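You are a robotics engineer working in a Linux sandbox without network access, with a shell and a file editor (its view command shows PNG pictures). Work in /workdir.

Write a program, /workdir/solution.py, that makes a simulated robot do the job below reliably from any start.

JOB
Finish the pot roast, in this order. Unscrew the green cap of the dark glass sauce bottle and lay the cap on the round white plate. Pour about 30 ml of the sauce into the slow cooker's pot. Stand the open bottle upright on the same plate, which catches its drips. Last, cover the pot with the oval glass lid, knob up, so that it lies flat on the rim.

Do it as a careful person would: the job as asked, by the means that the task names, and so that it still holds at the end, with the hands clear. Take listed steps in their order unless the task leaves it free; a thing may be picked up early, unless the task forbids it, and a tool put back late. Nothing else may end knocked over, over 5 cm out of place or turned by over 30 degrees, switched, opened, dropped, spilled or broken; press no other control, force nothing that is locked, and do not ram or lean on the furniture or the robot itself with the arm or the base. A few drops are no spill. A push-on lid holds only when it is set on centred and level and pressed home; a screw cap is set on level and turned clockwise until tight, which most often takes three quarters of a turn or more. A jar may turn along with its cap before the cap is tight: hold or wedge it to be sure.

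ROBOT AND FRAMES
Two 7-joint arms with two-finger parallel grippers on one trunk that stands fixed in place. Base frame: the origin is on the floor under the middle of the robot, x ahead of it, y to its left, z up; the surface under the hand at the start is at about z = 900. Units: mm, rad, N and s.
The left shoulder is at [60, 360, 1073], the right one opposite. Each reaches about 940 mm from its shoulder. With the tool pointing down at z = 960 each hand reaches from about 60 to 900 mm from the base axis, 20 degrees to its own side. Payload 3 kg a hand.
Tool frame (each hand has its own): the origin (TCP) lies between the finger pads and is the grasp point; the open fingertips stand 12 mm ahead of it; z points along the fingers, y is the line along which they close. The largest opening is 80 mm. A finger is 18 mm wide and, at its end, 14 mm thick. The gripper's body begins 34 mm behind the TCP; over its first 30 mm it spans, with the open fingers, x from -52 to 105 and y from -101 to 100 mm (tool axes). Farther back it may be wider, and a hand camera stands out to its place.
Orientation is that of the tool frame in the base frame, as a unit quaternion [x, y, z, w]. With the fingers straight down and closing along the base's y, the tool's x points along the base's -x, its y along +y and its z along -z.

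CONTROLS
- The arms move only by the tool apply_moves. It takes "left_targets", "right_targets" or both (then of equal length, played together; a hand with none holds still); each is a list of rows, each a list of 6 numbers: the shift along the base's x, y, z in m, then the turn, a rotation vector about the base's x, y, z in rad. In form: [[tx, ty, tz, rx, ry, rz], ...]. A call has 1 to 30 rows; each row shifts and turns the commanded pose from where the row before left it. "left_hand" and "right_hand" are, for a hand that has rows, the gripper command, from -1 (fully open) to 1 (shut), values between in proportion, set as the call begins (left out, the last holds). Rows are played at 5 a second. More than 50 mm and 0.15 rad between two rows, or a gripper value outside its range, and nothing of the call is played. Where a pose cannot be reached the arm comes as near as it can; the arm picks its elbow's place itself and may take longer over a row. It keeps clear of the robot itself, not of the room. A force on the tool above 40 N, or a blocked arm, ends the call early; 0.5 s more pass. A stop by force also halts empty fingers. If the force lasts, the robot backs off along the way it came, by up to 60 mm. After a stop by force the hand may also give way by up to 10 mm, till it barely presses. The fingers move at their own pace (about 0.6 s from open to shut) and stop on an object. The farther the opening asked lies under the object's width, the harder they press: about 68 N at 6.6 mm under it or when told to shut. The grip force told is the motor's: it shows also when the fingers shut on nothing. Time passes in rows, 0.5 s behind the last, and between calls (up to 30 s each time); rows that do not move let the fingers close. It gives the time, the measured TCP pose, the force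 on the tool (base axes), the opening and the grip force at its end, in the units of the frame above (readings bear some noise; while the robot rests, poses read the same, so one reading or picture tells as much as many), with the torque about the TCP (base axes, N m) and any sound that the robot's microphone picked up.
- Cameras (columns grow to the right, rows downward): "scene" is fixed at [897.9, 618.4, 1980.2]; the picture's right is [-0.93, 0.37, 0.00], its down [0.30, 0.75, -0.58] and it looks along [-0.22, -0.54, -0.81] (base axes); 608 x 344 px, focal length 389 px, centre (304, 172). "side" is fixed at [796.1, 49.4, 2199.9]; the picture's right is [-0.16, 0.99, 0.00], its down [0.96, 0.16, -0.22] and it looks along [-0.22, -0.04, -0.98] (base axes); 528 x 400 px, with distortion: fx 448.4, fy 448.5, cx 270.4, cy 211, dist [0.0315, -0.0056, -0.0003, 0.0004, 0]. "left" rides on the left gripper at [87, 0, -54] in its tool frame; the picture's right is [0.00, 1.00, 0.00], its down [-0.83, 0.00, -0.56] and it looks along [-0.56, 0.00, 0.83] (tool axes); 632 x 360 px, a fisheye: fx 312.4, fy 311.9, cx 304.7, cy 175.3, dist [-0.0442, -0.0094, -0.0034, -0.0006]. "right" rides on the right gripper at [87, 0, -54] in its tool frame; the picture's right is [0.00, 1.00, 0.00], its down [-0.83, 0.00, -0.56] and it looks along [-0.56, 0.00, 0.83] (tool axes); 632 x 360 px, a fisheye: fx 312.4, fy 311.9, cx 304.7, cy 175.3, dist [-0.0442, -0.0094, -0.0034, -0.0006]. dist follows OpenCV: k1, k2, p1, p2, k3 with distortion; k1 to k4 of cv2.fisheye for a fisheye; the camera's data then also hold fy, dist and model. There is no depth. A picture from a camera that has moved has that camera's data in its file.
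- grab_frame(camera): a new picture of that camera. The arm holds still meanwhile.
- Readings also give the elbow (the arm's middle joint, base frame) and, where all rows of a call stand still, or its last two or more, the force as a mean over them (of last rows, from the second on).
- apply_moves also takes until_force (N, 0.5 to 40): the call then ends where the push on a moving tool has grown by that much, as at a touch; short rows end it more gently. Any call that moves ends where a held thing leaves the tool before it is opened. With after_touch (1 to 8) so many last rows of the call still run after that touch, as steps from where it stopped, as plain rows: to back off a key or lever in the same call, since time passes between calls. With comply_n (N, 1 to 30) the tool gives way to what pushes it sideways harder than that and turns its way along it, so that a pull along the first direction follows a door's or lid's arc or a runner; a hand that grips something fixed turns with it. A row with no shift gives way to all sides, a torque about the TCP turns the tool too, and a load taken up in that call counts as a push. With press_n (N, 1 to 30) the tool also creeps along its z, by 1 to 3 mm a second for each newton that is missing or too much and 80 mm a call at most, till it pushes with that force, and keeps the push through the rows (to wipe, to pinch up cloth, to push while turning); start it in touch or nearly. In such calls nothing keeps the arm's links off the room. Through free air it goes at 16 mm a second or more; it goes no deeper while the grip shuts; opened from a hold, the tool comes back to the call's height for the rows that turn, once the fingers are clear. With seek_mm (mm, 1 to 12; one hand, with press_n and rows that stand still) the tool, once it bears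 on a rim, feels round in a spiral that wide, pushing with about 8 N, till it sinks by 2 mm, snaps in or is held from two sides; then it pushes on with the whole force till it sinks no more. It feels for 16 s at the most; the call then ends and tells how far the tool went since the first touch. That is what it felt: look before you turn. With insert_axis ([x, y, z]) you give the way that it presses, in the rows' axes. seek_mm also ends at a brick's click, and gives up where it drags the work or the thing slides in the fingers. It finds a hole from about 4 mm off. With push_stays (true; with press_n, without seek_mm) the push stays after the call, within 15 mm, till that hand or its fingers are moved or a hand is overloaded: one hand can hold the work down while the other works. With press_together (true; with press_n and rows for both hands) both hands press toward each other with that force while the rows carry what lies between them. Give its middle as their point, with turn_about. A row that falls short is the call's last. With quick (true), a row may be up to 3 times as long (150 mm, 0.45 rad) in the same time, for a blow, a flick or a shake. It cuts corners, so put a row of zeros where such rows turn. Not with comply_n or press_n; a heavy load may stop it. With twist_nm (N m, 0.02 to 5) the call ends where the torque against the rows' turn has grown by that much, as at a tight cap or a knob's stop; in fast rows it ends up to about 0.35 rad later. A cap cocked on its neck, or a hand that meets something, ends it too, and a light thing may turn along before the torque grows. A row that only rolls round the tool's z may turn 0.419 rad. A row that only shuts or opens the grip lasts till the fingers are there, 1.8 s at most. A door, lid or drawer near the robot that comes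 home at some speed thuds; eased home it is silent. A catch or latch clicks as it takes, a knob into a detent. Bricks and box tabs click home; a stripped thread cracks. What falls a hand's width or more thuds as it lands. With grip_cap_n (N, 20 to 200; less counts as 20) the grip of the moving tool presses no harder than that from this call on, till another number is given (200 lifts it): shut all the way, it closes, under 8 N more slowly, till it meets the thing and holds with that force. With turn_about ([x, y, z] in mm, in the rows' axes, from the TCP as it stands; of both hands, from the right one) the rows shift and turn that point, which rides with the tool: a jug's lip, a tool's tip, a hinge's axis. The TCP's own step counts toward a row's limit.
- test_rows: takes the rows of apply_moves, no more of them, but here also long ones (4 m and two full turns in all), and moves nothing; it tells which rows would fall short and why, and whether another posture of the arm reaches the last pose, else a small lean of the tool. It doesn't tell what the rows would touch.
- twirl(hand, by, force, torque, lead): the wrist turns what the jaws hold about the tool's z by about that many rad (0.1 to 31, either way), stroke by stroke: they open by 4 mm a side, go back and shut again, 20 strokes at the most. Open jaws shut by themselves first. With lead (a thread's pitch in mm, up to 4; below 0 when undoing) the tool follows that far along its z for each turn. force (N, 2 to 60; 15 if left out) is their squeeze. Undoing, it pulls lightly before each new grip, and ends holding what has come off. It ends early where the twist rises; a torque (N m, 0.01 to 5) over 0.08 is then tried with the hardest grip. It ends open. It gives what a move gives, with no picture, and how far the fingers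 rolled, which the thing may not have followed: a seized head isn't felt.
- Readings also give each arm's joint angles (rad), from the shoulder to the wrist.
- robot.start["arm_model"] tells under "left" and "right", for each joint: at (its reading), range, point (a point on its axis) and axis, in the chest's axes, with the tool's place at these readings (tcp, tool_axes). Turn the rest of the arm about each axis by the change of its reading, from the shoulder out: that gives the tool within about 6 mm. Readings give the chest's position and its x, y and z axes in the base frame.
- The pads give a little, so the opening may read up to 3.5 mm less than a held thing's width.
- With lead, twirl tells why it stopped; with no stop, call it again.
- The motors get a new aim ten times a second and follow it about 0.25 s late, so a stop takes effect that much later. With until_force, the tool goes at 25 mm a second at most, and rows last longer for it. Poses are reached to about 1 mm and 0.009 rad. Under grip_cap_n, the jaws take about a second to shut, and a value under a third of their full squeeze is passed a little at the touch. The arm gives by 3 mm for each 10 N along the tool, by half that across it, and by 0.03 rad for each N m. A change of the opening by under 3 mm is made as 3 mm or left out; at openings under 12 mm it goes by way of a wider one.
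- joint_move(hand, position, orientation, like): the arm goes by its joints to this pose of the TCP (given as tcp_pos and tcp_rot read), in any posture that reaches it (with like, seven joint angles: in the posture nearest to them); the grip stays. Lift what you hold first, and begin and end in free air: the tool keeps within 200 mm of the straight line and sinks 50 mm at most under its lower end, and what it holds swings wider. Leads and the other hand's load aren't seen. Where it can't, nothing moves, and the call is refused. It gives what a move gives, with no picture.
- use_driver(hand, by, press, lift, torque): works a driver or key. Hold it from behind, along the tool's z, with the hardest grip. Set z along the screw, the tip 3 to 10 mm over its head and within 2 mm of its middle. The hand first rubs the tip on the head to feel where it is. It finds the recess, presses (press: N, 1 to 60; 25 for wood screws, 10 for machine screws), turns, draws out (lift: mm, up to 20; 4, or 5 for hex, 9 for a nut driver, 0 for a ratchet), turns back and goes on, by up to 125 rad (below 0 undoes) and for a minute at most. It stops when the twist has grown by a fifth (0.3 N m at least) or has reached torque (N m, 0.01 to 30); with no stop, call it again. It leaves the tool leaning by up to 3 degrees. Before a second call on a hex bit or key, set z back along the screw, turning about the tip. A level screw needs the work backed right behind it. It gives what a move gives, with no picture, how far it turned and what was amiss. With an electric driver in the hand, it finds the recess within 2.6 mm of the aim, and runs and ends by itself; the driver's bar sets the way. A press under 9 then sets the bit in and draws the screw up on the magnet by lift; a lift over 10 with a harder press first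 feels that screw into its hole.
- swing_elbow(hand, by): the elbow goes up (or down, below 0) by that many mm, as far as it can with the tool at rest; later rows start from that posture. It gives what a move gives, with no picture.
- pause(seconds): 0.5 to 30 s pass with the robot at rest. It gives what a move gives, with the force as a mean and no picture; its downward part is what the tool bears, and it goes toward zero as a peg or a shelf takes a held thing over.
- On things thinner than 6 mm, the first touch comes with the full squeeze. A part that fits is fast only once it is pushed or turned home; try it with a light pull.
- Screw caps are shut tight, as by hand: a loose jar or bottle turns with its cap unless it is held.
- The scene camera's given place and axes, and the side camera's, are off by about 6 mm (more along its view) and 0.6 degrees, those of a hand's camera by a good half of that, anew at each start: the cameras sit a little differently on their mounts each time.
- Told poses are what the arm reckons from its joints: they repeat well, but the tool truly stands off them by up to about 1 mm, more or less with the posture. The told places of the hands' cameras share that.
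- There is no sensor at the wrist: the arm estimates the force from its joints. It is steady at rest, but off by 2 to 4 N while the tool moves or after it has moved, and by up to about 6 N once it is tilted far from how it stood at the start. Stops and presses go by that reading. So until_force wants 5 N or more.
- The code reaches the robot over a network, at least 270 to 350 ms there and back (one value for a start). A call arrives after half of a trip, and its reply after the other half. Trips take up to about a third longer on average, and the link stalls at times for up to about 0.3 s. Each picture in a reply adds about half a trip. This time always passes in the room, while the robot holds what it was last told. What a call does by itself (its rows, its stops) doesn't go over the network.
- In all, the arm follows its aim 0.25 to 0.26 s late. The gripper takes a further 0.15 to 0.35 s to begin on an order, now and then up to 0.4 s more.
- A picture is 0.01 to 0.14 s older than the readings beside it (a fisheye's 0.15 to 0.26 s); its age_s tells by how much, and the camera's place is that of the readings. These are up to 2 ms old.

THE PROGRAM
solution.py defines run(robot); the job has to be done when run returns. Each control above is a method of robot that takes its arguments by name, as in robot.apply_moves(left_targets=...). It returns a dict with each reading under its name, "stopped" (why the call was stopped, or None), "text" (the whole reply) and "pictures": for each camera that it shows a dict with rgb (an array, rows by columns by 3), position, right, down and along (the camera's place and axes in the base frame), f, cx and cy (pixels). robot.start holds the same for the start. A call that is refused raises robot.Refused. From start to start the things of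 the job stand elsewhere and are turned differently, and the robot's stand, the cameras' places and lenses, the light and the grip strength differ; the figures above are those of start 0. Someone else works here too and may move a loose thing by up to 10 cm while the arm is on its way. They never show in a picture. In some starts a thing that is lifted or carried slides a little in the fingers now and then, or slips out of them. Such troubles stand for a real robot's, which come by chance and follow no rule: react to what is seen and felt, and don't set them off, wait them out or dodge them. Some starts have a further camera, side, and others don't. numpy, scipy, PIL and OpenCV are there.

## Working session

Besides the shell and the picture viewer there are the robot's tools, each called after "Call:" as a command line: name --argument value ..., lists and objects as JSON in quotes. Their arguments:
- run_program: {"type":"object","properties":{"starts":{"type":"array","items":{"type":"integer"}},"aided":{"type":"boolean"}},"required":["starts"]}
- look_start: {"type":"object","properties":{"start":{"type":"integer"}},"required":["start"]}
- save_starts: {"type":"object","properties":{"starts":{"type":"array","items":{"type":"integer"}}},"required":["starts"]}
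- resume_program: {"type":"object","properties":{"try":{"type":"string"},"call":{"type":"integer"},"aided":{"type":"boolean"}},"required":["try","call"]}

Start 0 reads:
t: 0.0
left_tcp_pos: [476.9, 247.5, 1390.8]
left_tcp_rot: [-0.002, 1.0, 0.0, 0.0]
left_ft_force: [0.0, 0.0, 0.0]
left_torque: [0.0, 0.0, 0.0]
left_finger_gap: 80.0
left_finger_force: 0.1
left_joint angles: [0.127, -0.243, 0.106, 1.494, 0.026, 1.888, 0.243]
left_elbow: [63.1, 351.1, 1398.9]
right_tcp_pos: [455.6, -166.4, 1355.9]
right_tcp_rot: [0.0, 1.0, 0.0, 0.0]
right_ft_force: [0.0, 0.0, 0.0]
right_torque: [0.0, 0.0, 0.0]
right_finger_gap: 80.0
right_finger_force: 0.0
right_joint angles: [0.251, -0.274, 0.161, 1.621, 0.044, 1.789, 0.415]
right_elbow: [50.0, -348.9, 1399.0]
chest position: [0.0, -0.2, 1073.1]
chest axes: [[1.0, -0.0002, 0.0], [0.0002, 1.0, 0.0], [0.0, 0.0, 1.0]]
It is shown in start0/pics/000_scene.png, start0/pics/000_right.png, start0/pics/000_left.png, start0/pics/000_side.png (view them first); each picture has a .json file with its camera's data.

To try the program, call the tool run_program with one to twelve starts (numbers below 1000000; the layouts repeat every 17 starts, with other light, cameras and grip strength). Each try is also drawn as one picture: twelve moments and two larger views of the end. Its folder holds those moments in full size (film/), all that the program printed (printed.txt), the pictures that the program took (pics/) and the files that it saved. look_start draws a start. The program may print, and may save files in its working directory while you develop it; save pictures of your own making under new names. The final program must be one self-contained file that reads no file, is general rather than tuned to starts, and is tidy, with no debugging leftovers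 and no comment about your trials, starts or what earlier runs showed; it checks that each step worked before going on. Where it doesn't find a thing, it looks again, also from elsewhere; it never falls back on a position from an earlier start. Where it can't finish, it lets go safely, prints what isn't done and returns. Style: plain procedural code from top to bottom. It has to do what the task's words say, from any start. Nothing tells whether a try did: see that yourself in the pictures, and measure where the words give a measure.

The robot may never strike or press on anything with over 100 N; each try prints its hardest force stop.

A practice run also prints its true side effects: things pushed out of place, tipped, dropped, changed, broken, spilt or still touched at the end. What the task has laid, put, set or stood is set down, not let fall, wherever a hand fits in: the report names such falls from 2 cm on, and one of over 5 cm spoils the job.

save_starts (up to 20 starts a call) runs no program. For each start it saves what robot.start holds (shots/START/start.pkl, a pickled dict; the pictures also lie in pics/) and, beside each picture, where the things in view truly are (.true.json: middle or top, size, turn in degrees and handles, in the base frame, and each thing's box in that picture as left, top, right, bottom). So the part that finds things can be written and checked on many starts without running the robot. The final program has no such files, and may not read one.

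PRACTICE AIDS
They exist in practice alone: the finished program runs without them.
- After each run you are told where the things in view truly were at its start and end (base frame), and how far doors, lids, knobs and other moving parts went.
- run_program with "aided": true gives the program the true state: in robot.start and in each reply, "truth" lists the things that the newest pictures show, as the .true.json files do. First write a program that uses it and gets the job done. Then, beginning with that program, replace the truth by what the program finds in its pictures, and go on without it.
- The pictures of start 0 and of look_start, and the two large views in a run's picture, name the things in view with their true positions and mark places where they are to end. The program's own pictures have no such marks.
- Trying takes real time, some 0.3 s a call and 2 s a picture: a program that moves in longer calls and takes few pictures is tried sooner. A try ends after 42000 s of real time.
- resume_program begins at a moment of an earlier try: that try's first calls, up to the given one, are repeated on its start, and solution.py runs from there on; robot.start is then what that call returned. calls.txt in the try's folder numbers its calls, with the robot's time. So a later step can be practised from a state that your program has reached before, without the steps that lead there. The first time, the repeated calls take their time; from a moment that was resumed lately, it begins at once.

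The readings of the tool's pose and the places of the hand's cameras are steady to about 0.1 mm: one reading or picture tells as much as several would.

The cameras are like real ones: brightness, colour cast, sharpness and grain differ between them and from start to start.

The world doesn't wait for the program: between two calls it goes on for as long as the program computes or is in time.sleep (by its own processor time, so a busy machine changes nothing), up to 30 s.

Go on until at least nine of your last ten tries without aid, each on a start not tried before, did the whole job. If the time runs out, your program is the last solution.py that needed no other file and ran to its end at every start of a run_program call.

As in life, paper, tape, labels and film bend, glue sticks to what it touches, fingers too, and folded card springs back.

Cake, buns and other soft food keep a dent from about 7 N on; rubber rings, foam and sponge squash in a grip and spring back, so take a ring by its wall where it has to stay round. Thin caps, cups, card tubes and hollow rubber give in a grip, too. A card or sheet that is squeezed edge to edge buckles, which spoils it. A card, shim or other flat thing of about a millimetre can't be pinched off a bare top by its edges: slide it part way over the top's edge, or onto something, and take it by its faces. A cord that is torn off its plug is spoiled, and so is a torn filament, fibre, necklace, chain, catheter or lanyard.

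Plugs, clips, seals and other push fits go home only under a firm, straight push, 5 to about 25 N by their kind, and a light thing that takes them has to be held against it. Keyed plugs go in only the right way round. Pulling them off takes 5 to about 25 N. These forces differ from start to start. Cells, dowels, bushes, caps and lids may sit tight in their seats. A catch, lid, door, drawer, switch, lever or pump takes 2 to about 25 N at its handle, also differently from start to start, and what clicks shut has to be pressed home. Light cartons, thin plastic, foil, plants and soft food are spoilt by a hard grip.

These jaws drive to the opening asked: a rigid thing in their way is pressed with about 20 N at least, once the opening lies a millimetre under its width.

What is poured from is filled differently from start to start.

```bash
cd /workdir; ls -laR . | head -50; cat start0/pics/*.json; nproc; free -g; python3 -c "import cv2, scipy, numpy; print(cv2.__version__, scipy.__version__, numpy.__version__)"; pip list 2>/dev/null
```

```text
.:
total 16
drwxr-xr-x  4 agent agent 4096 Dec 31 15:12 .
drwxr-xr-x 22 root  root  4096 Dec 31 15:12 ..
drwxr-xr-x  2 agent agent 4096 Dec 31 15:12 pics
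drwxr-xr-x  3 agent agent 4096 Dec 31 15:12 start0

./pics:
total 8
drwxr-xr-x 2 agent agent 4096 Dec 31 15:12 .
drwxr-xr-x 4 agent agent 4096 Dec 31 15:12 ..

./start0:
total 12
drwxr-xr-x 3 agent agent 4096 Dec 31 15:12 .
drwxr-xr-x 4 agent agent 4096 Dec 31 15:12 ..
drwxr-xr-x 2 agent agent 4096 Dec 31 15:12 pics

./start0/pics:
total 1412
drwxr-xr-x 2 agent agent   4096 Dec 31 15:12 .
drwxr-xr-x 3 agent agent   4096 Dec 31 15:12 ..
-rw-r--r-- 1 agent agent    273 Jan  1  1970 000_left.json
-rw-r--r-- 1 agent agent 367479 Jan  1  1970 000_left.png
-rw-r--r-- 1 agent agent    275 Jan  1  1970 000_right.json
-rw-r--r-- 1 agent agent 288359 Jan  1  1970 000_right.png
-rw-r--r-- 1 agent agent    196 Jan  1  1970 000_scene.json
-rw-r--r-- 1 agent agent 377824 Jan  1  1970 000_scene.png
-rw-r--r-- 1 agent agent    272 Jan  1  1970 000_side.json
-rw-r--r-- 1 agent agent 380862 Jan  1  1970 000_side.png
{"position": [390.7, 247.2, 1444.8], "right": [-0.0025, 1.0, -0.0009], "down": [0.8272, 0.0026, 0.5619], "along": [0.5619, 0.0006, -0.8272], "f": 312.4, "cx": 304.7, "cy": 175.3, "fy": 311.9, "dist": [-0.0442, -0.0094, -0.0034, -0.0006], "model": "fisheye", "age_s": 0.208}{"position": [368.7, -166.1, 1409.4], "right": [0.0012, 1.0, -0.0011], "down": [0.8267, -0.0004, 0.5627], "along": [0.5627, -0.0016, -0.8267], "f": 312.4, "cx": 304.7, "cy": 175.3, "fy": 311.9, "dist": [-0.0442, -0.0094, -0.0034, -0.0006], "model": "fisheye", "age_s": 0.216}{"position": [897.9, 618.4, 1980.2], "right": [-0.9272, 0.3745, 0.0], "down": [0.3043, 0.7536, -0.5827], "along": [-0.2182, -0.5403, -0.8127], "f": 388.9, "cx": 304.0, "cy": 172.0, "age_s": 0.074}{"position": [796.1, 49.4, 2199.9], "right": [-0.1609, 0.987, 0.0], "down": [0.9632, 0.157, -0.2181], "along": [-0.2153, -0.0351, -0.9759], "f":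 448.4, "cx": 270.4, "cy": 211.0, "fy": 448.5, "dist": [0.0315, -0.0056, -0.0003, 0.0004, 0], "model": "radial", "age_s": 0.057}2
               total        used        free      shared  buff/cache   available
Mem:               3           0           3           0           0           3
Swap:              0           0           0
4.12.0 1.16.1 2.3.5
```

View /workdir/start0/pics/000_scene.png

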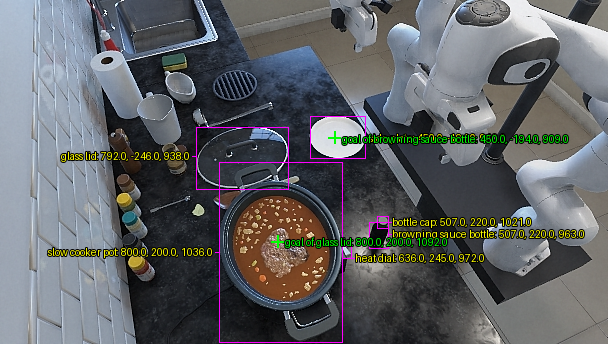

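View /workdir/start0/pics/000_side.png

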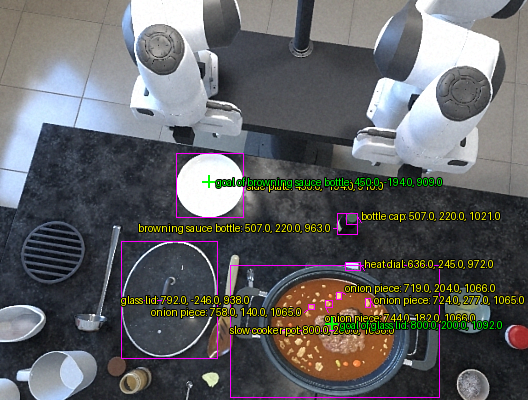

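View /workdir/start0/pics/000_left.png

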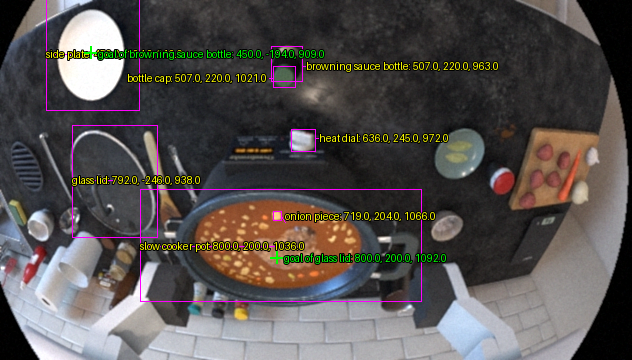

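View /workdir/start0/pics/000_right.png

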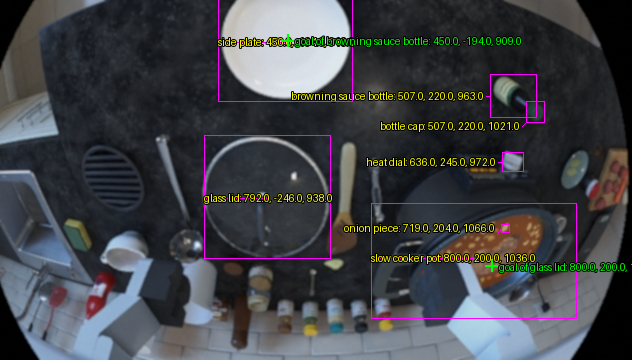

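Call:
save_starts --starts '[0,1,2,3,4,5,6,7,8,9,10,11,12,13,14,15,16]'

```text
shots/0: start.pkl, pics/000_scene.true.json, pics/000_right.true.json, pics/000_left.true.json, pics/000_side.true.json
shots/1: start.pkl, pics/000_scene.true.json, pics/000_right.true.json, pics/000_left.true.json, pics/000_side.true.json
shots/2: start.pkl, pics/000_scene.true.json, pics/000_right.true.json, pics/000_left.true.json, pics/000_side.true.json
shots/3: start.pkl, pics/000_scene.true.json, pics/000_right.true.json, pics/000_left.true.json, pics/000_side.true.json
shots/4: start.pkl, pics/000_scene.true.json, pics/000_right.true.json, pics/000_left.true.json, pics/000_side.true.json
shots/5: start.pkl, pics/000_scene.true.json, pics/000_right.true.json, pics/000_left.true.json, pics/000_side.true.json
shots/6: start.pkl, pics/000_scene.true.json, pics/000_right.true.json, pics/000_left.true.json, pics/000_side.true.json
shots/7: start.pkl, pics/000_scene.true.json, pics/000_right.true.json, pics/000_left.true.json, pics/000_side.true.json
shots/8: start.pkl, pics/000_scene.true.json, pics/000_right.true.json, pics/000_left.true.json, pics/000_side.true.json
shots/9: start.pkl, pics/000_scene.true.json, pics/000_right.true.json, pics/000_left.true.json, pics/000_side.true.json
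shots/10: start.pkl, pics/000_scene.true.json, pics/000_right.true.json, pics/000_left.true.json, pics/000_side.true.json
shots/11: start.pkl, pics/000_scene.true.json, pics/000_right.true.json, pics/000_left.true.json, pics/000_side.true.json
shots/12: start.pkl, pics/000_scene.true.json, pics/000_right.true.json, pics/000_left.true.json, pics/000_side.true.json
shots/13: start.pkl, pics/000_scene.true.json, pics/000_right.true.json, pics/000_left.true.json, pics/000_side.true.json
shots/14: start.pkl, pics/000_scene.true.json, pics/000_right.true.json, pics/000_left.true.json, pics/000_side.true.json
shots/15: start.pkl, pics/000_scene.true.json, pics/000_right.true.json, pics/000_left.true.json, pics/000_side.true.json
shots/16: start.pkl, pics/000_scene.true.json, pics/000_right.true.json, pics/000_left.true.json, pics/000_side.true.json
```

```bash
cd /workdir; ls shots/0 shots/0/pics; cat shots/0/pics/000_side.true.json; echo; python3 -c "
import pickle
d=pickle.load(open('shots/0/start.pkl','rb'))
for k,v in d.items():
    if k=='pictures':
        for c,p in v.items(): print(c,{a:(b if a!='rgb' else b.shape) for a,b in p.items()})
    else: print(k,':',v)
"
```

```text
shots/0:
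pics
start.pkl

shots/0/pics:
000_left.json
000_left.png
000_left.true.json
000_right.json
000_right.png
000_right.true.json
000_scene.json
000_scene.png
000_scene.true.json
000_side.json
000_side.png
000_side.true.json
{"time_s": 0.0, "things": [{"name": "browning sauce bottle", "centre": [507.0, 220.0, 963.0], "size": [47.0, 47.0, 126.0], "yaw": -44.0, "tilt": 0, "foot_top_z": [900.0, 1026.0], "box": [337, 213, 357, 234]}, {"name": "side plate", "centre": [450.0, -194.0, 910.0], "size": [200.0, 197.0, 20.0], "yaw": 1.0, "tilt": 0, "foot_top_z": [900.0, 920.0], "box": [176, 153, 243, 217]}, {"name": "slow cooker pot", "centre": [800.0, 200.0, 1036.0], "size": [492.0, 300.0, 130.0], "yaw": -90.0, "tilt": 0, "foot_top_z": [971.0, 1100.0], "handles": [[796.0, -34.0, 1096.0], [799.0, 434.0, 1096.0]], "box": [230, 265, 439, 397]}, {"name": "glass lid", "centre": [792.0, -246.0, 938.0], "size": [327.0, 267.0, 77.0], "yaw": -2.0, "tilt": 0, "foot_top_z": [900.0, 977.0], "handles": [[792.0, -246.0, 967.0]], "box": [121, 241, 217, 358]}, {"name": "pot rim", "top": [800.0, 200.0, 1092.0], "size": [332.0, 272.0], "yaw": -90.0}, {"name": "bottle cap", "centre": [507.0, 220.0, 1021.0], "size": [28.0, 28.0, 16.0], "yaw": -44.0, "tilt": 0, "foot_top_z": [1013.0, 1029.0], "box": [346, 213, 357, 224]}, {"name": "onion piece", "centre": [719.0, 204.0, 1066.0], "size": [27.0, 18.0, 8.0], "yaw": -6.0, "tilt": 11, "foot_top_z": [1059.0, 1072.0], "box": [336, 292, 341, 299]}, {"name": "onion piece", "centre": [724.0, 277.0, 1065.0], "size": [31.0, 20.0, 10.0], "yaw": -162.0, "tilt": 3, "foot_top_z": [1059.0, 1071.0], "box": [365, 298, 370, 307]}, {"name": "onion piece", "centre": [744.0, 182.0, 1066.0], "size": [16.0, 17.0, 8.0], "yaw": -128.0, "tilt": 5, "foot_top_z": [1062.0, 1071.0], "box":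 [325, 300, 332, 307]}, {"name": "onion piece", "centre": [758.0, 140.0, 1065.0], "size": [23.0, 17.0, 9.0], "yaw": -114.0, "tilt": 12, "foot_top_z": [1058.0, 1073.0], "box": [308, 304, 314, 309]}, {"name": "heat dial", "centre": [636.0, 245.0, 972.0], "handles": [[628.0, 245.0, 972.0]], "moves": "turns", "axis": [1.0, 0.0, 0.0], "pivot": [644.0, 245.0, 972.0], "now": -60.0, "shut_open": [-60.0, 60.0], "box": [345, 262, 360, 270]}]}
stopped : None
text : t: 0.0
left_tcp_pos: [476.9, 247.5, 1390.8]
left_tcp_rot: [-0.002, 1.0, 0.0, 0.0]
left_ft_force: [0.0, 0.0, 0.0]
left_torque: [0.0, 0.0, 0.0]
left_finger_gap: 80.0
left_finger_force: 0.1
left_joint angles: [0.127, -0.243, 0.106, 1.494, 0.026, 1.888, 0.243]
left_elbow: [63.1, 351.1, 1398.9]
right_tcp_pos: [455.6, -166.4, 1355.9]
right_tcp_rot: [0.0, 1.0, 0.0, 0.0]
right_ft_force: [0.0, 0.0, 0.0]
right_torque: [0.0, 0.0, 0.0]
right_finger_gap: 80.0
right_finger_force: 0.0
right_joint angles: [0.251, -0.274, 0.161, 1.621, 0.044, 1.789, 0.415]
right_elbow: [50.0, -348.9, 1399.0]
chest position: [0.0, -0.2, 1073.1]
chest axes: [[1.0, -0.0002, 0.0], [0.0002, 1.0, 0.0], [0.0, 0.0, 1.0]]
t : 0.0
left_tcp_pos : [476.9, 247.5, 1390.8]
left_tcp_rot : [-0.002, 1.0, 0.0, 0.0]
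left_ft_force : [0.0, 0.0, 0.0]
left_torque : [0.0, 0.0, 0.0]
left_finger_gap : 80.0
left_finger_force : 0.1
left_joint angles : [0.127, -0.243, 0.106, 1.494, 0.026, 1.888, 0.243]
left_elbow : [63.1, 351.1, 1398.9]
right_tcp_pos : [455.6, -166.4, 1355.9]
right_tcp_rot : [0.0, 1.0, 0.0, 0.0]
right_ft_force : [0.0, 0.0, 0.0]
right_torque : [0.0, 0.0, 0.0]
right_finger_gap : 80.0
right_finger_force : 0.0
right_joint angles : [0.251, -0.274, 0.161, 1.621, 0.044, 1.789, 0.415]
right_elbow : [50.0, -348.9, 1399.0]
chest position : [0.0, -0.2, 1073.1]
chest axes : [[1.0, -0.0002, 0.0], [0.0002, 1.0, 0.0], [0.0, 0.0, 1.0]]
scene {'position': array([ 897.9,  618.4, 1980.2]), 'right': array([-0.9272,  0.3745,  0.    ]), 'down': array([ 0.3043,  0.7536, -0.5827]), 'along': array([-0.2182, -0.5403, -0.8127]), 'f': 388.9, 'cx': 304.0, 'cy': 172.0, 'age_s': 0.074, 'rgb': (344, 608, 3)}
right {'position': array([ 368.7, -166.1, 1409.4]), 'right': array([ 0.0012,  1.    , -0.0011]), 'down': array([ 8.267e-01, -4.000e-04,  5.627e-01]), 'along': array([ 0.5627, -0.0016, -0.8267]), 'f': 312.4, 'cx': 304.7, 'cy': 175.3, 'fy': 311.9, 'dist': array([-0.0442, -0.0094, -0.0034, -0.0006]), 'model': 'fisheye', 'age_s': 0.216, 'rgb': (360, 632, 3)}
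left {'position': array([ 390.7,  247.2, 1444.8]), 'right': array([-2.5e-03,  1.0e+00, -9.0e-04]), 'down': array([0.8272, 0.0026, 0.5619]), 'along': array([ 5.619e-01,  6.000e-04, -8.272e-01]), 'f': 312.4, 'cx': 304.7, 'cy': 175.3, 'fy': 311.9, 'dist': array([-0.0442, -0.0094, -0.0034, -0.0006]), 'model': 'fisheye', 'age_s': 0.208, 'rgb': (360, 632, 3)}
side {'position': array([ 796.1,   49.4, 2199.9]), 'right': array([-0.1609,  0.987 ,  0.    ]), 'down': array([ 0.9632,  0.157 , -0.2181]), 'along': array([-0.2153, -0.0351, -0.9759]), 'f': 448.4, 'cx': 270.4, 'cy': 211.0, 'fy': 448.5, 'dist': array([ 0.0315, -0.0056, -0.0003,  0.0004,  0.    ]), 'model': 'radial', 'age_s': 0.057, 'rgb': (400, 528, 3)}
arm_model : {'left': {'at': [0.12741, -0.2426, 0.10612, 1.49435, 0.02688, 1.88897, 0.24243], 'range': [[-2.86234, 2.86234], [-1.72788, 1.72788], [-2.86234, 2.86234], [0.10472, 3.03687], [-2.86234, 2.86234], [-0.57596, 3.12414], [-3.64774, 2.07694]], 'point': [[60.0, 360.0, 0.0], [60.0, 360.0, 0.0], [-15.3, 369.6, 306.7], [62.6, 350.9, 326.5], [391.5, 268.5, 524.7], [391.5, 268.5, 524.7], [476.9, 247.6, 417.7]], 'axis': [[0.0, 0.0, -1.0], [0.1271, 0.9919, 0.0], [0.2383, -0.0305, -0.9707], [0.2284, 0.9732, 0.0255], [-0.923, 0.2248, -0.3123], [0.2367, 0.9716, -0.0001], [0.0005, 0.0, 1.0]], 'slides': [False, False, False, False, False, False, False], 'tcp': [476.9, 247.7, 317.7], 'tool_axes': [[-1.0, -0.0034, 0.0005], [-0.0034, 1.0, 0.0001], [-0.0005, 0.0, -1.0]]}, 'right': {'at': [0.25115, -0.27367, 0.16022, 1.62193, 0.04381, 1.78966, 0.41521], 'range': [[-2.86234, 2.86234], [-1.72788, 1.72788], [-2.86234, 2.86234], [0.10472, 3.03687], [-2.86234, 2.86234], [-0.57596, 3.12414], [-3.64774, 2.07694]], 'point': [[60.0, -360.0, 0.0], [60.0, -360.0, 0.0], [-22.7, -381.2, 304.2], [50.0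, -349.0, 326.3], [375.1, -201.7, 490.1], [375.1, -201.7, 490.1], [455.7, -166.2, 383.1]], 'axis': [[0.0, 0.0, 1.0], [-0.2486, 0.9686, 0.0], [-0.2617, -0.0672, 0.9628], [-0.3942, 0.918, -0.0431], [0.8932, 0.3937, 0.2172], [-0.4033, 0.9151, -0.0003], [0.0001, -0.0003, -1.0]], 'slides': [False, False, False, False, False, False, False], 'tcp': [455.7, -166.3, 283.1], 'tool_axes': [[-1.0, 0.0001, -0.0001], [0.0001, 1.0, -0.0003], [0.0001, -0.0003, -1.0]]}}
```

```bash
cd /workdir; mkdir -p dev; cat > dev/truth.py <<'E'
import json,glob,pickle,sys
for s in range(17):
    T={}
    for f in glob.glob(f'shots/{s}/pics/*.true.json'):
        for t in json.load(open(f))['things']:
            T[t['name']]=t
    d=pickle.load(open(f'shots/{s}/start.pkl','rb'))
    print('==',s,list(d['pictures']),d['left_tcp_pos'],d['right_tcp_pos'],d['chest position'],d['chest axes'][0], d['pictures']['scene']['position'])
    for n,t in T.items():
        if 'onion' in n: continue
        print('   ',n,t.get('centre',t.get('top')),t.get('size'),t.get('yaw'),t.get('foot_top_z'),t.get('handles',''))
E
python3 dev/truth.py
```

```text
== 0 ['scene', 'right', 'left', 'side'] [476.9, 247.5, 1390.8] [455.6, -166.4, 1355.9] [0.0, -0.2, 1073.1] [1.0, -0.0002, 0.0] [ 897.9  618.4 1980.2]
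    browning sauce bottle [507.0, 220.0, 963.0] [47.0, 47.0, 126.0] -44.0 [900.0, 1026.0] 
    side plate [450.0, -194.0, 910.0] [200.0, 197.0, 20.0] 1.0 [900.0, 920.0] 
    slow cooker pot [800.0, 200.0, 1036.0] [492.0, 300.0, 130.0] -90.0 [971.0, 1100.0] [[796.0, -34.0, 1096.0], [799.0, 434.0, 1096.0]]
    glass lid [792.0, -246.0, 938.0] [327.0, 267.0, 77.0] -2.0 [900.0, 977.0] [[792.0, -246.0, 967.0]]
    pot rim [800.0, 200.0, 1092.0] [332.0, 272.0] -90.0 None 
    bottle cap [507.0, 220.0, 1021.0] [28.0, 28.0, 16.0] -44.0 [1013.0, 1029.0] 
    heat dial [636.0, 245.0, 972.0] None None None [[628.0, 245.0, 972.0]]
== 1 ['scene', 'right', 'left', 'side'] [403.5, 269.3, 1414.4] [391.5, -123.8, 1400.7] [-0.0, 0.1, 1073.2] [1.0, -0.0002, 0.0] [1066.9 -596.7 1891.3]
    browning sauce bottle [517.0, 292.0, 963.0] [47.0, 47.0, 126.0] -144.0 [900.0, 1026.0] 
    side plate [470.0, -374.0, 910.0] [200.0, 197.0, 20.0] 168.0 [900.0, 920.0] 
    slow cooker pot [800.0, 150.0, 1036.0] [492.0, 300.0, 130.0] -90.0 [971.0, 1100.0] [[796.0, -84.0, 1096.0], [799.0, 384.0, 1096.0]]
    glass lid [792.0, -296.0, 938.0] [327.0, 267.0, 77.0] -2.0 [900.0, 977.0] [[792.0, -296.0, 967.0]]
    pot rim [800.0, 150.0, 1092.0] [332.0, 272.0] -90.0 None 
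    bottle cap [517.0, 292.0, 1021.0] [28.0, 28.0, 16.0] -144.0 [1013.0, 1029.0] 
== 2 ['scene', 'right', 'left', 'side'] [439.6, 204.7, 1356.9] [393.0, -119.0, 1415.9] [0.1, -0.0, 1072.8] [1.0, -0.0002, 0.0] [ 979.5  671.4 1781.5]
    browning sauce bottle [342.0, 216.0, 963.0] [47.0, 47.0, 126.0] 129.0 [900.0, 1026.0] 
    side plate [389.0, -235.0, 910.0] [200.0, 197.0, 20.0] 0.0 [900.0, 920.0] 
    slow cooker pot [700.0, 150.0, 1036.0] [492.0, 300.0, 130.0] -90.0 [971.0, 1100.0] [[696.0, -84.0, 1096.0], [699.0, 384.0, 1096.0]]
    glass lid [692.0, -296.0, 938.0] [327.0, 267.0, 77.0] -2.0 [900.0, 977.0] [[692.0, -296.0, 967.0]]
    pot rim [700.0, 150.0, 1092.0] [332.0, 272.0] -90.0 None 
    bottle cap [342.0, 216.0, 1021.0] [28.0, 28.0, 16.0] 129.0 [1013.0, 1029.0] 
    heat dial [536.0, 195.0, 972.0] None None None [[528.0, 195.0, 972.0]]
    beef roast [699.0, 175.0, 1026.0] [168.0, 138.0, 103.0] -91.0 [975.0, 1078.0] 
    carrot slice [770.0, 218.0, 1064.0] [22.0, 22.0, 11.0] -58.0 [1058.0, 1071.0] 
== 3 ['scene', 'right', 'left', 'side'] [439.7, 318.4, 1406.8] [498.9, -162.0, 1345.6] [-0.1, -0.2, 1073.0] [1.0, -0.0002, 0.0] [1045.6 -810.1 2156.8]
    browning sauce bottle [457.0, 241.0, 963.0] [47.0, 47.0, 126.0] -90.0 [900.0, 1026.0] 
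    side plate [439.0, -207.0, 910.0] [200.0, 197.0, 20.0] -86.0 [900.0, 920.0] 
    slow cooker pot [750.0, 200.0, 1036.0] [492.0, 300.0, 130.0] -90.0 [971.0, 1100.0] [[746.0, -34.0, 1096.0], [749.0, 434.0, 1096.0]]
    glass lid [742.0, -246.0, 938.0] [327.0, 267.0, 77.0] -2.0 [900.0, 977.0] [[742.0, -246.0, 967.0]]
    pot rim [750.0, 200.0, 1092.0] [332.0, 272.0] -90.0 None 
    bottle cap [457.0, 241.0, 1021.0] [28.0, 28.0, 16.0] -90.0 [1013.0, 1029.0] 
== 4 ['scene', 'right', 'left', 'side'] [378.0, 304.2, 1429.3] [466.8, -131.9, 1382.2] [0.1, -0.0, 1073.0] [1.0, 0.0, 0.0] [1056.8 -814.6 2163.6]
    browning sauce bottle [348.0, 218.0, 963.0] [47.0, 47.0, 126.0] 70.0 [900.0, 1026.0] 
    side plate [415.0, -133.0, 910.0] [200.0, 197.0, 20.0] 1.0 [900.0, 920.0] 
    slow cooker pot [750.0, 200.0, 1036.0] [492.0, 300.0, 130.0] -90.0 [971.0, 1100.0] [[746.0, -34.0, 1096.0], [749.0, 434.0, 1096.0]]
    glass lid [742.0, -246.0, 938.0] [327.0, 267.0, 77.0] -2.0 [900.0, 977.0] [[742.0, -246.0, 967.0]]
    pot rim [750.0, 200.0, 1092.0] [332.0, 272.0] -90.0 None 
    bottle cap [348.0, 218.0, 1021.0] [28.0, 28.0, 16.0] 70.0 [1013.0, 1029.0] 
== 5 ['scene', 'right', 'left', 'side'] [441.1, 200.2, 1408.1] [449.4, -183.5, 1370.2] [0.1, 0.1, 1073.0] [1.0, -0.0002, 0.0] [ 680.9  809.9 1814.1]
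    browning sauce bottle [351.0, 83.0, 963.0] [47.0, 47.0, 126.0] -97.0 [900.0, 1026.0] 
    side plate [415.0, -251.0, 910.0] [200.0, 197.0, 20.0] -145.0 [900.0, 920.0] 
    slow cooker pot [750.0, 150.0, 1036.0] [492.0, 300.0, 130.0] -90.0 [971.0, 1100.0] [[746.0, -84.0, 1096.0], [749.0, 384.0, 1096.0]]
    glass lid [742.0, -296.0, 938.0] [327.0, 267.0, 77.0] -2.0 [900.0, 977.0] [[742.0, -296.0, 967.0]]
    pot rim [750.0, 150.0, 1092.0] [332.0, 272.0] -90.0 None 
    bottle cap [351.0, 83.0, 1021.0] [28.0, 28.0, 16.0] -97.0 [1013.0, 1029.0] 
== 6 ['scene', 'right', 'left', 'side'] [454.5, 169.4, 1350.0] [392.6, -119.6, 1417.6] [-0.0, 0.0, 1073.1] [1.0, -0.0002, 0.0] [ 422.9 -743.  1962.6]
    browning sauce bottle [440.0, 158.0, 963.0] [47.0, 47.0, 126.0] -112.0 [900.0, 1026.0] 
    side plate [414.0, -164.0, 910.0] [200.0, 197.0, 20.0] -129.0 [900.0, 920.0] 
    slow cooker pot [750.0, 100.0, 1036.0] [492.0, 300.0, 130.0] -90.0 [971.0, 1100.0] [[746.0, -134.0, 1096.0], [749.0, 334.0, 1096.0]]
    glass lid [742.0, -346.0, 938.0] [327.0, 267.0, 77.0] -2.0 [900.0, 977.0] [[742.0, -346.0, 967.0]]
    pot rim [750.0, 100.0, 1092.0] [332.0, 272.0] -90.0 None 
    bottle cap [440.0, 158.0, 1021.0] [28.0, 28.0, 16.0] -112.0 [1013.0, 1029.0] 
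    heat dial [586.0, 145.0, 972.0] None None None [[578.0, 145.0, 972.0]]
    beef roast [749.0, 125.0, 1026.0] [168.0, 138.0, 103.0] -91.0 [975.0, 1078.0] 
== 7 ['scene', 'right', 'left', 'side'] [507.3, 389.0, 1370.0] [405.0, -66.9, 1365.8] [0.0, -0.2, 1072.8] [1.0, 0.0, 0.0] [ 823.8 -887.2 1666. ]
    browning sauce bottle [434.0, 246.0, 963.0] [47.0, 47.0, 126.0] -159.0 [900.0, 1026.0] 
    side plate [461.0, -101.0, 910.0] [200.0, 197.0, 20.0] 89.0 [900.0, 920.0] 
    slow cooker pot [750.0, 150.0, 1036.0] [492.0, 300.0, 130.0] -90.0 [971.0, 1100.0] [[746.0, -84.0, 1096.0], [749.0, 384.0, 1096.0]]
    glass lid [742.0, -296.0, 938.0] [327.0, 267.0, 77.0] -2.0 [900.0, 977.0] [[742.0, -296.0, 967.0]]
    pot rim [750.0, 150.0, 1092.0] [332.0, 272.0] -90.0 None 
    bottle cap [434.0, 246.0, 1021.0] [28.0, 28.0, 16.0] -159.0 [1013.0, 1029.0] 
    heat dial [586.0, 195.0, 972.0] None None None [[578.0, 195.0, 972.0]]
== 8 ['scene', 'right', 'left', 'side'] [449.4, 348.4, 1379.2] [331.8, -51.6, 1408.8] [-0.1, 0.0, 1072.8] [1.0, -0.0002, 0.0] [ 585.8 -841.5 1738.1]
    browning sauce bottle [395.0, 227.0, 963.0] [47.0, 47.0, 126.0] -27.0 [900.0, 1026.0] 
    side plate [358.0, -192.0, 910.0] [200.0, 197.0, 20.0] 92.0 [900.0, 920.0] 
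    slow cooker pot [700.0, 200.0, 1036.0] [492.0, 300.0, 130.0] -90.0 [971.0, 1100.0] [[696.0, -34.0, 1096.0], [699.0, 434.0, 1096.0]]
    glass lid [692.0, -246.0, 938.0] [327.0, 267.0, 77.0] -2.0 [900.0, 977.0] [[692.0, -246.0, 967.0]]
    pot rim [700.0, 200.0, 1092.0] [332.0, 272.0] -90.0 None 
    bottle cap [395.0, 227.0, 1021.0] [28.0, 28.0, 16.0] -27.0 [1013.0, 1029.0] 
    heat dial [536.0, 245.0, 972.0] None None None [[528.0, 245.0, 972.0]]
== 9 ['scene', 'right', 'left', 'side'] [454.9, 169.2, 1385.5] [537.4, -367.6, 1348.8] [0.1, -0.0, 1073.1] [1.0, 0.0, 0.0] [ 584.3  747.7 1835.2]
    browning sauce bottle [553.0, -61.0, 963.0] [47.0, 47.0, 126.0] -175.0 [900.0, 1026.0] 
    side plate [378.0, -167.0, 910.0] [200.0, 197.0, 20.0] 108.0 [900.0, 920.0] 
    slow cooker pot [750.0, 100.0, 1036.0] [492.0, 300.0, 130.0] -90.0 [971.0, 1100.0] [[746.0, -134.0, 1096.0], [749.0, 334.0, 1096.0]]
    glass lid [742.0, -346.0, 938.0] [327.0, 267.0, 77.0] -2.0 [900.0, 977.0] [[742.0, -346.0, 967.0]]
    pot rim [750.0, 100.0, 1092.0] [332.0, 272.0] -90.0 None 
    heat dial [586.0, 145.0, 972.0] None None None [[578.0, 145.0, 972.0]]
    bottle cap [553.0, -61.0, 1021.0] [28.0, 28.0, 16.0] -175.0 [1013.0, 1029.0] 
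== 10 ['scene', 'right', 'left', 'side'] [436.5, 211.4, 1414.0] [403.9, -72.9, 1367.0] [-0.0, 0.1, 1073.0] [1.0, -0.0002, 0.0] [ 493.9 -729.4 1928.2]
    browning sauce bottle [274.0, 157.0, 963.0] [47.0, 47.0, 126.0] -150.0 [900.0, 1026.0] 
    side plate [323.0, -209.0, 910.0] [200.0, 197.0, 20.0] 169.0 [900.0, 920.0] 
    slow cooker pot [700.0, 200.0, 1036.0] [492.0, 300.0, 130.0] -90.0 [971.0, 1100.0] [[696.0, -34.0, 1096.0], [699.0, 434.0, 1096.0]]
    glass lid [692.0, -246.0, 938.0] [327.0, 267.0, 77.0] -2.0 [900.0, 977.0] [[692.0, -246.0, 967.0]]
    pot rim [700.0, 200.0, 1092.0] [332.0, 272.0] -90.0 None 
    bottle cap [274.0, 157.0, 1021.0] [28.0, 28.0, 16.0] -150.0 [1013.0, 1029.0] 
== 11 ['scene', 'right', 'left', 'side'] [468.6, 124.8, 1344.4] [406.8, -264.0, 1431.6] [0.0, -0.0, 1073.0] [1.0, 0.0, 0.0] [ 953.2  482.2 1955.9]
    browning sauce bottle [512.0, -168.0, 963.0] [47.0, 47.0, 126.0] -42.0 [900.0, 1026.0] 
    side plate [403.0, -355.0, 910.0] [200.0, 197.0, 20.0] 17.0 [900.0, 920.0] 
    slow cooker pot [750.0, 100.0, 1036.0] [492.0, 300.0, 130.0] -90.0 [971.0, 1100.0] [[746.0, -134.0, 1096.0], [749.0, 334.0, 1096.0]]
    glass lid [742.0, -346.0, 938.0] [327.0, 267.0, 77.0] -2.0 [900.0, 977.0] [[742.0, -346.0, 967.0]]
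    pot rim [750.0, 100.0, 1092.0] [332.0, 272.0] -90.0 None 
    heat dial [586.0, 145.0, 972.0] None None None [[578.0, 145.0, 972.0]]
    beef roast [749.0, 125.0, 1026.0] [168.0, 138.0, 103.0] -91.0 [975.0, 1078.0] 
    bottle cap [512.0, -168.0, 1021.0] [28.0, 28.0, 16.0] -41.0 [1013.0, 1029.0] 
== 12 ['scene', 'right', 'left', 'side'] [452.4, 176.2, 1397.3] [452.9, -172.0, 1407.6] [0.1, 0.0, 1073.0] [1.0, -0.0002, 0.0] [ 640.6 -900.6 1726.2]
    browning sauce bottle [529.0, 128.0, 963.0] [47.0, 47.0, 126.0] -52.0 [900.0, 1026.0] 
    side plate [403.0, -279.0, 910.0] [200.0, 197.0, 20.0] 53.0 [900.0, 920.0] 
    slow cooker pot [750.0, 150.0, 1036.0] [492.0, 300.0, 130.0] -90.0 [971.0, 1100.0] [[746.0, -84.0, 1096.0], [749.0, 384.0, 1096.0]]
    glass lid [742.0, -296.0, 938.0] [327.0, 267.0, 77.0] -2.0 [900.0, 977.0] [[742.0, -296.0, 967.0]]
    pot rim [750.0, 150.0, 1092.0] [332.0, 272.0] -90.0 None 
    bottle cap [529.0, 128.0, 1021.0] [28.0, 28.0, 16.0] -52.0 [1013.0, 1029.0] 
    heat dial [586.0, 195.0, 972.0] None None None [[578.0, 195.0, 972.0]]
== 13 ['scene', 'right', 'left', 'side'] [383.7, 145.8, 1429.5] [373.7, -170.3, 1429.3] [-0.3, -0.1, 1073.2] [1.0, -0.0002, 0.0] [ 868.2 -808.2 1817.2]
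    browning sauce bottle [300.0, 139.0, 963.0] [47.0, 47.0, 126.0] -168.0 [900.0, 1026.0] 
    side plate [384.0, -243.0, 910.0] [200.0, 197.0, 20.0] 88.0 [900.0, 920.0] 
    slow cooker pot [700.0, 100.0, 1036.0] [492.0, 300.0, 130.0] -90.0 [971.0, 1100.0] [[696.0, -134.0, 1096.0], [699.0, 334.0, 1096.0]]
    glass lid [692.0, -346.0, 938.0] [327.0, 267.0, 77.0] -2.0 [900.0, 977.0] [[692.0, -346.0, 967.0]]
    pot rim [700.0, 100.0, 1092.0] [332.0, 272.0] -90.0 None 
    bottle cap [300.0, 139.0, 1021.0] [28.0, 28.0, 16.0] -168.0 [1013.0, 1029.0] 
== 14 ['scene', 'right', 'left', 'side'] [452.4, 175.0, 1344.0] [455.0, -168.8, 1403.2] [-0.3, 0.0, 1073.0] [1.0, 0.0, 0.0] [1006.1 -747.2 1761.5]
    browning sauce bottle [440.0, 104.0, 963.0] [47.0, 47.0, 126.0] -36.0 [900.0, 1026.0] 
    side plate [368.0, -162.0, 910.0] [200.0, 197.0, 20.0] -174.0 [900.0, 920.0] 
    slow cooker pot [750.0, 150.0, 1036.0] [492.0, 300.0, 130.0] -90.0 [971.0, 1100.0] [[746.0, -84.0, 1096.0], [749.0, 384.0, 1096.0]]
    glass lid [742.0, -296.0, 938.0] [327.0, 267.0, 77.0] -2.0 [900.0, 977.0] [[742.0, -296.0, 967.0]]
    pot rim [750.0, 150.0, 1092.0] [332.0, 272.0] -90.0 None 
    bottle cap [440.0, 104.0, 1021.0] [28.0, 28.0, 16.0] -36.0 [1013.0, 1029.0] 
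    heat dial [586.0, 195.0, 972.0] None None None [[578.0, 195.0, 972.0]]
    beef roast [749.0, 175.0, 1026.0] [168.0, 138.0, 103.0] -91.0 [975.0, 1078.0] 
== 15 ['scene', 'right', 'left', 'side'] [472.4, 111.1, 1374.3] [422.7, -238.9, 1398.1] [-0.0, -0.2, 1072.9] [1.0, -0.0002, 0.0] [ 747.1 -838.8 1856.4]
    browning sauce bottle [411.0, -101.0, 963.0] [47.0, 47.0, 126.0] -113.0 [900.0, 1026.0] 
    side plate [378.0, -307.0, 910.0] [200.0, 197.0, 20.0] 62.0 [900.0, 920.0] 
    slow cooker pot [750.0, 100.0, 1036.0] [492.0, 300.0, 130.0] -90.0 [971.0, 1100.0] [[746.0, -134.0, 1096.0], [749.0, 334.0, 1096.0]]
    glass lid [742.0, -346.0, 938.0] [327.0, 267.0, 77.0] -2.0 [900.0, 977.0] [[742.0, -346.0, 967.0]]
    pot rim [750.0, 100.0, 1092.0] [332.0, 272.0] -90.0 None 
    bottle cap [411.0, -101.0, 1021.0] [28.0, 28.0, 16.0] -113.0 [1013.0, 1029.0] 
    heat dial [586.0, 145.0, 972.0] None None None [[578.0, 145.0, 972.0]]
== 16 ['scene', 'right', 'left', 'side'] [397.4, 278.1, 1430.0] [322.0, -93.7, 1438.8] [-0.1, -0.1, 1073.2] [1.0, 0.0, 0.0] [ 284.9  902.7 1714.3]
    browning sauce bottle [531.0, 226.0, 963.0] [47.0, 47.0, 126.0] 76.0 [900.0, 1026.0] 
    side plate [377.0, -118.0, 910.0] [200.0, 197.0, 20.0] 9.0 [900.0, 920.0] 
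    slow cooker pot [750.0, 200.0, 1036.0] [492.0, 300.0, 130.0] -90.0 [971.0, 1100.0] [[746.0, -34.0, 1096.0], [749.0, 434.0, 1096.0]]
    glass lid [742.0, -246.0, 938.0] [327.0, 267.0, 77.0] -2.0 [900.0, 977.0] [[742.0, -246.0, 967.0]]
    pot rim [750.0, 200.0, 1092.0] [332.0, 272.0] -90.0 None 
    bottle cap [531.0, 226.0, 1021.0] [28.0, 28.0, 16.0] 76.0 [1013.0, 1029.0] 
```

```bash
cd /workdir; cat > dev/mont.py <<'E'
import sys,cv2,numpy as np
def mont(files,out,cols,scale=1.0,size=None):
    ims=[cv2.imread(f) if isinstance(f,str) else f for f in files]
    h=max(i.shape[0] for i in ims); w=max(i.shape[1] for i in ims)
    rows=(len(ims)+cols-1)//cols
    M=np.zeros((rows*h,cols*w,3),np.uint8)
    for k,i in enumerate(ims):
        r,c=divmod(k,cols); M[r*h:r*h+i.shape[0],c*w:c*w+i.shape[1]]=i
    if scale!=1: M=cv2.resize(M,None,fx=scale,fy=scale,interpolation=cv2.INTER_CUBIC if scale>1 else cv2.INTER_AREA)
    cv2.imwrite(out,M)
if __name__=='__main__':
    mont(sys.argv[4:],sys.argv[1],int(sys.argv[2]),float(sys.argv[3]))
E
mkdir -p /tmp/v; python3 dev/mont.py /tmp/v/a.png 3 1 $(for s in 0 1 2 3 4 5 6 7 8; do echo shots/$s/pics/000_side.png; done);  python3 dev/mont.py /tmp/v/b.png 3 1 $(for s in 9 10 11 12 13 14 15 16; do echo shots/$s/pics/000_side.png; done); python3 dev/mont.py /tmp/v/c.png 3 1 $(for s in 0 1 2 3 4 5 6 7 8 9 10 11; do echo shots/$s/pics/000_scene.png; done)
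```

```text
(no output)
```

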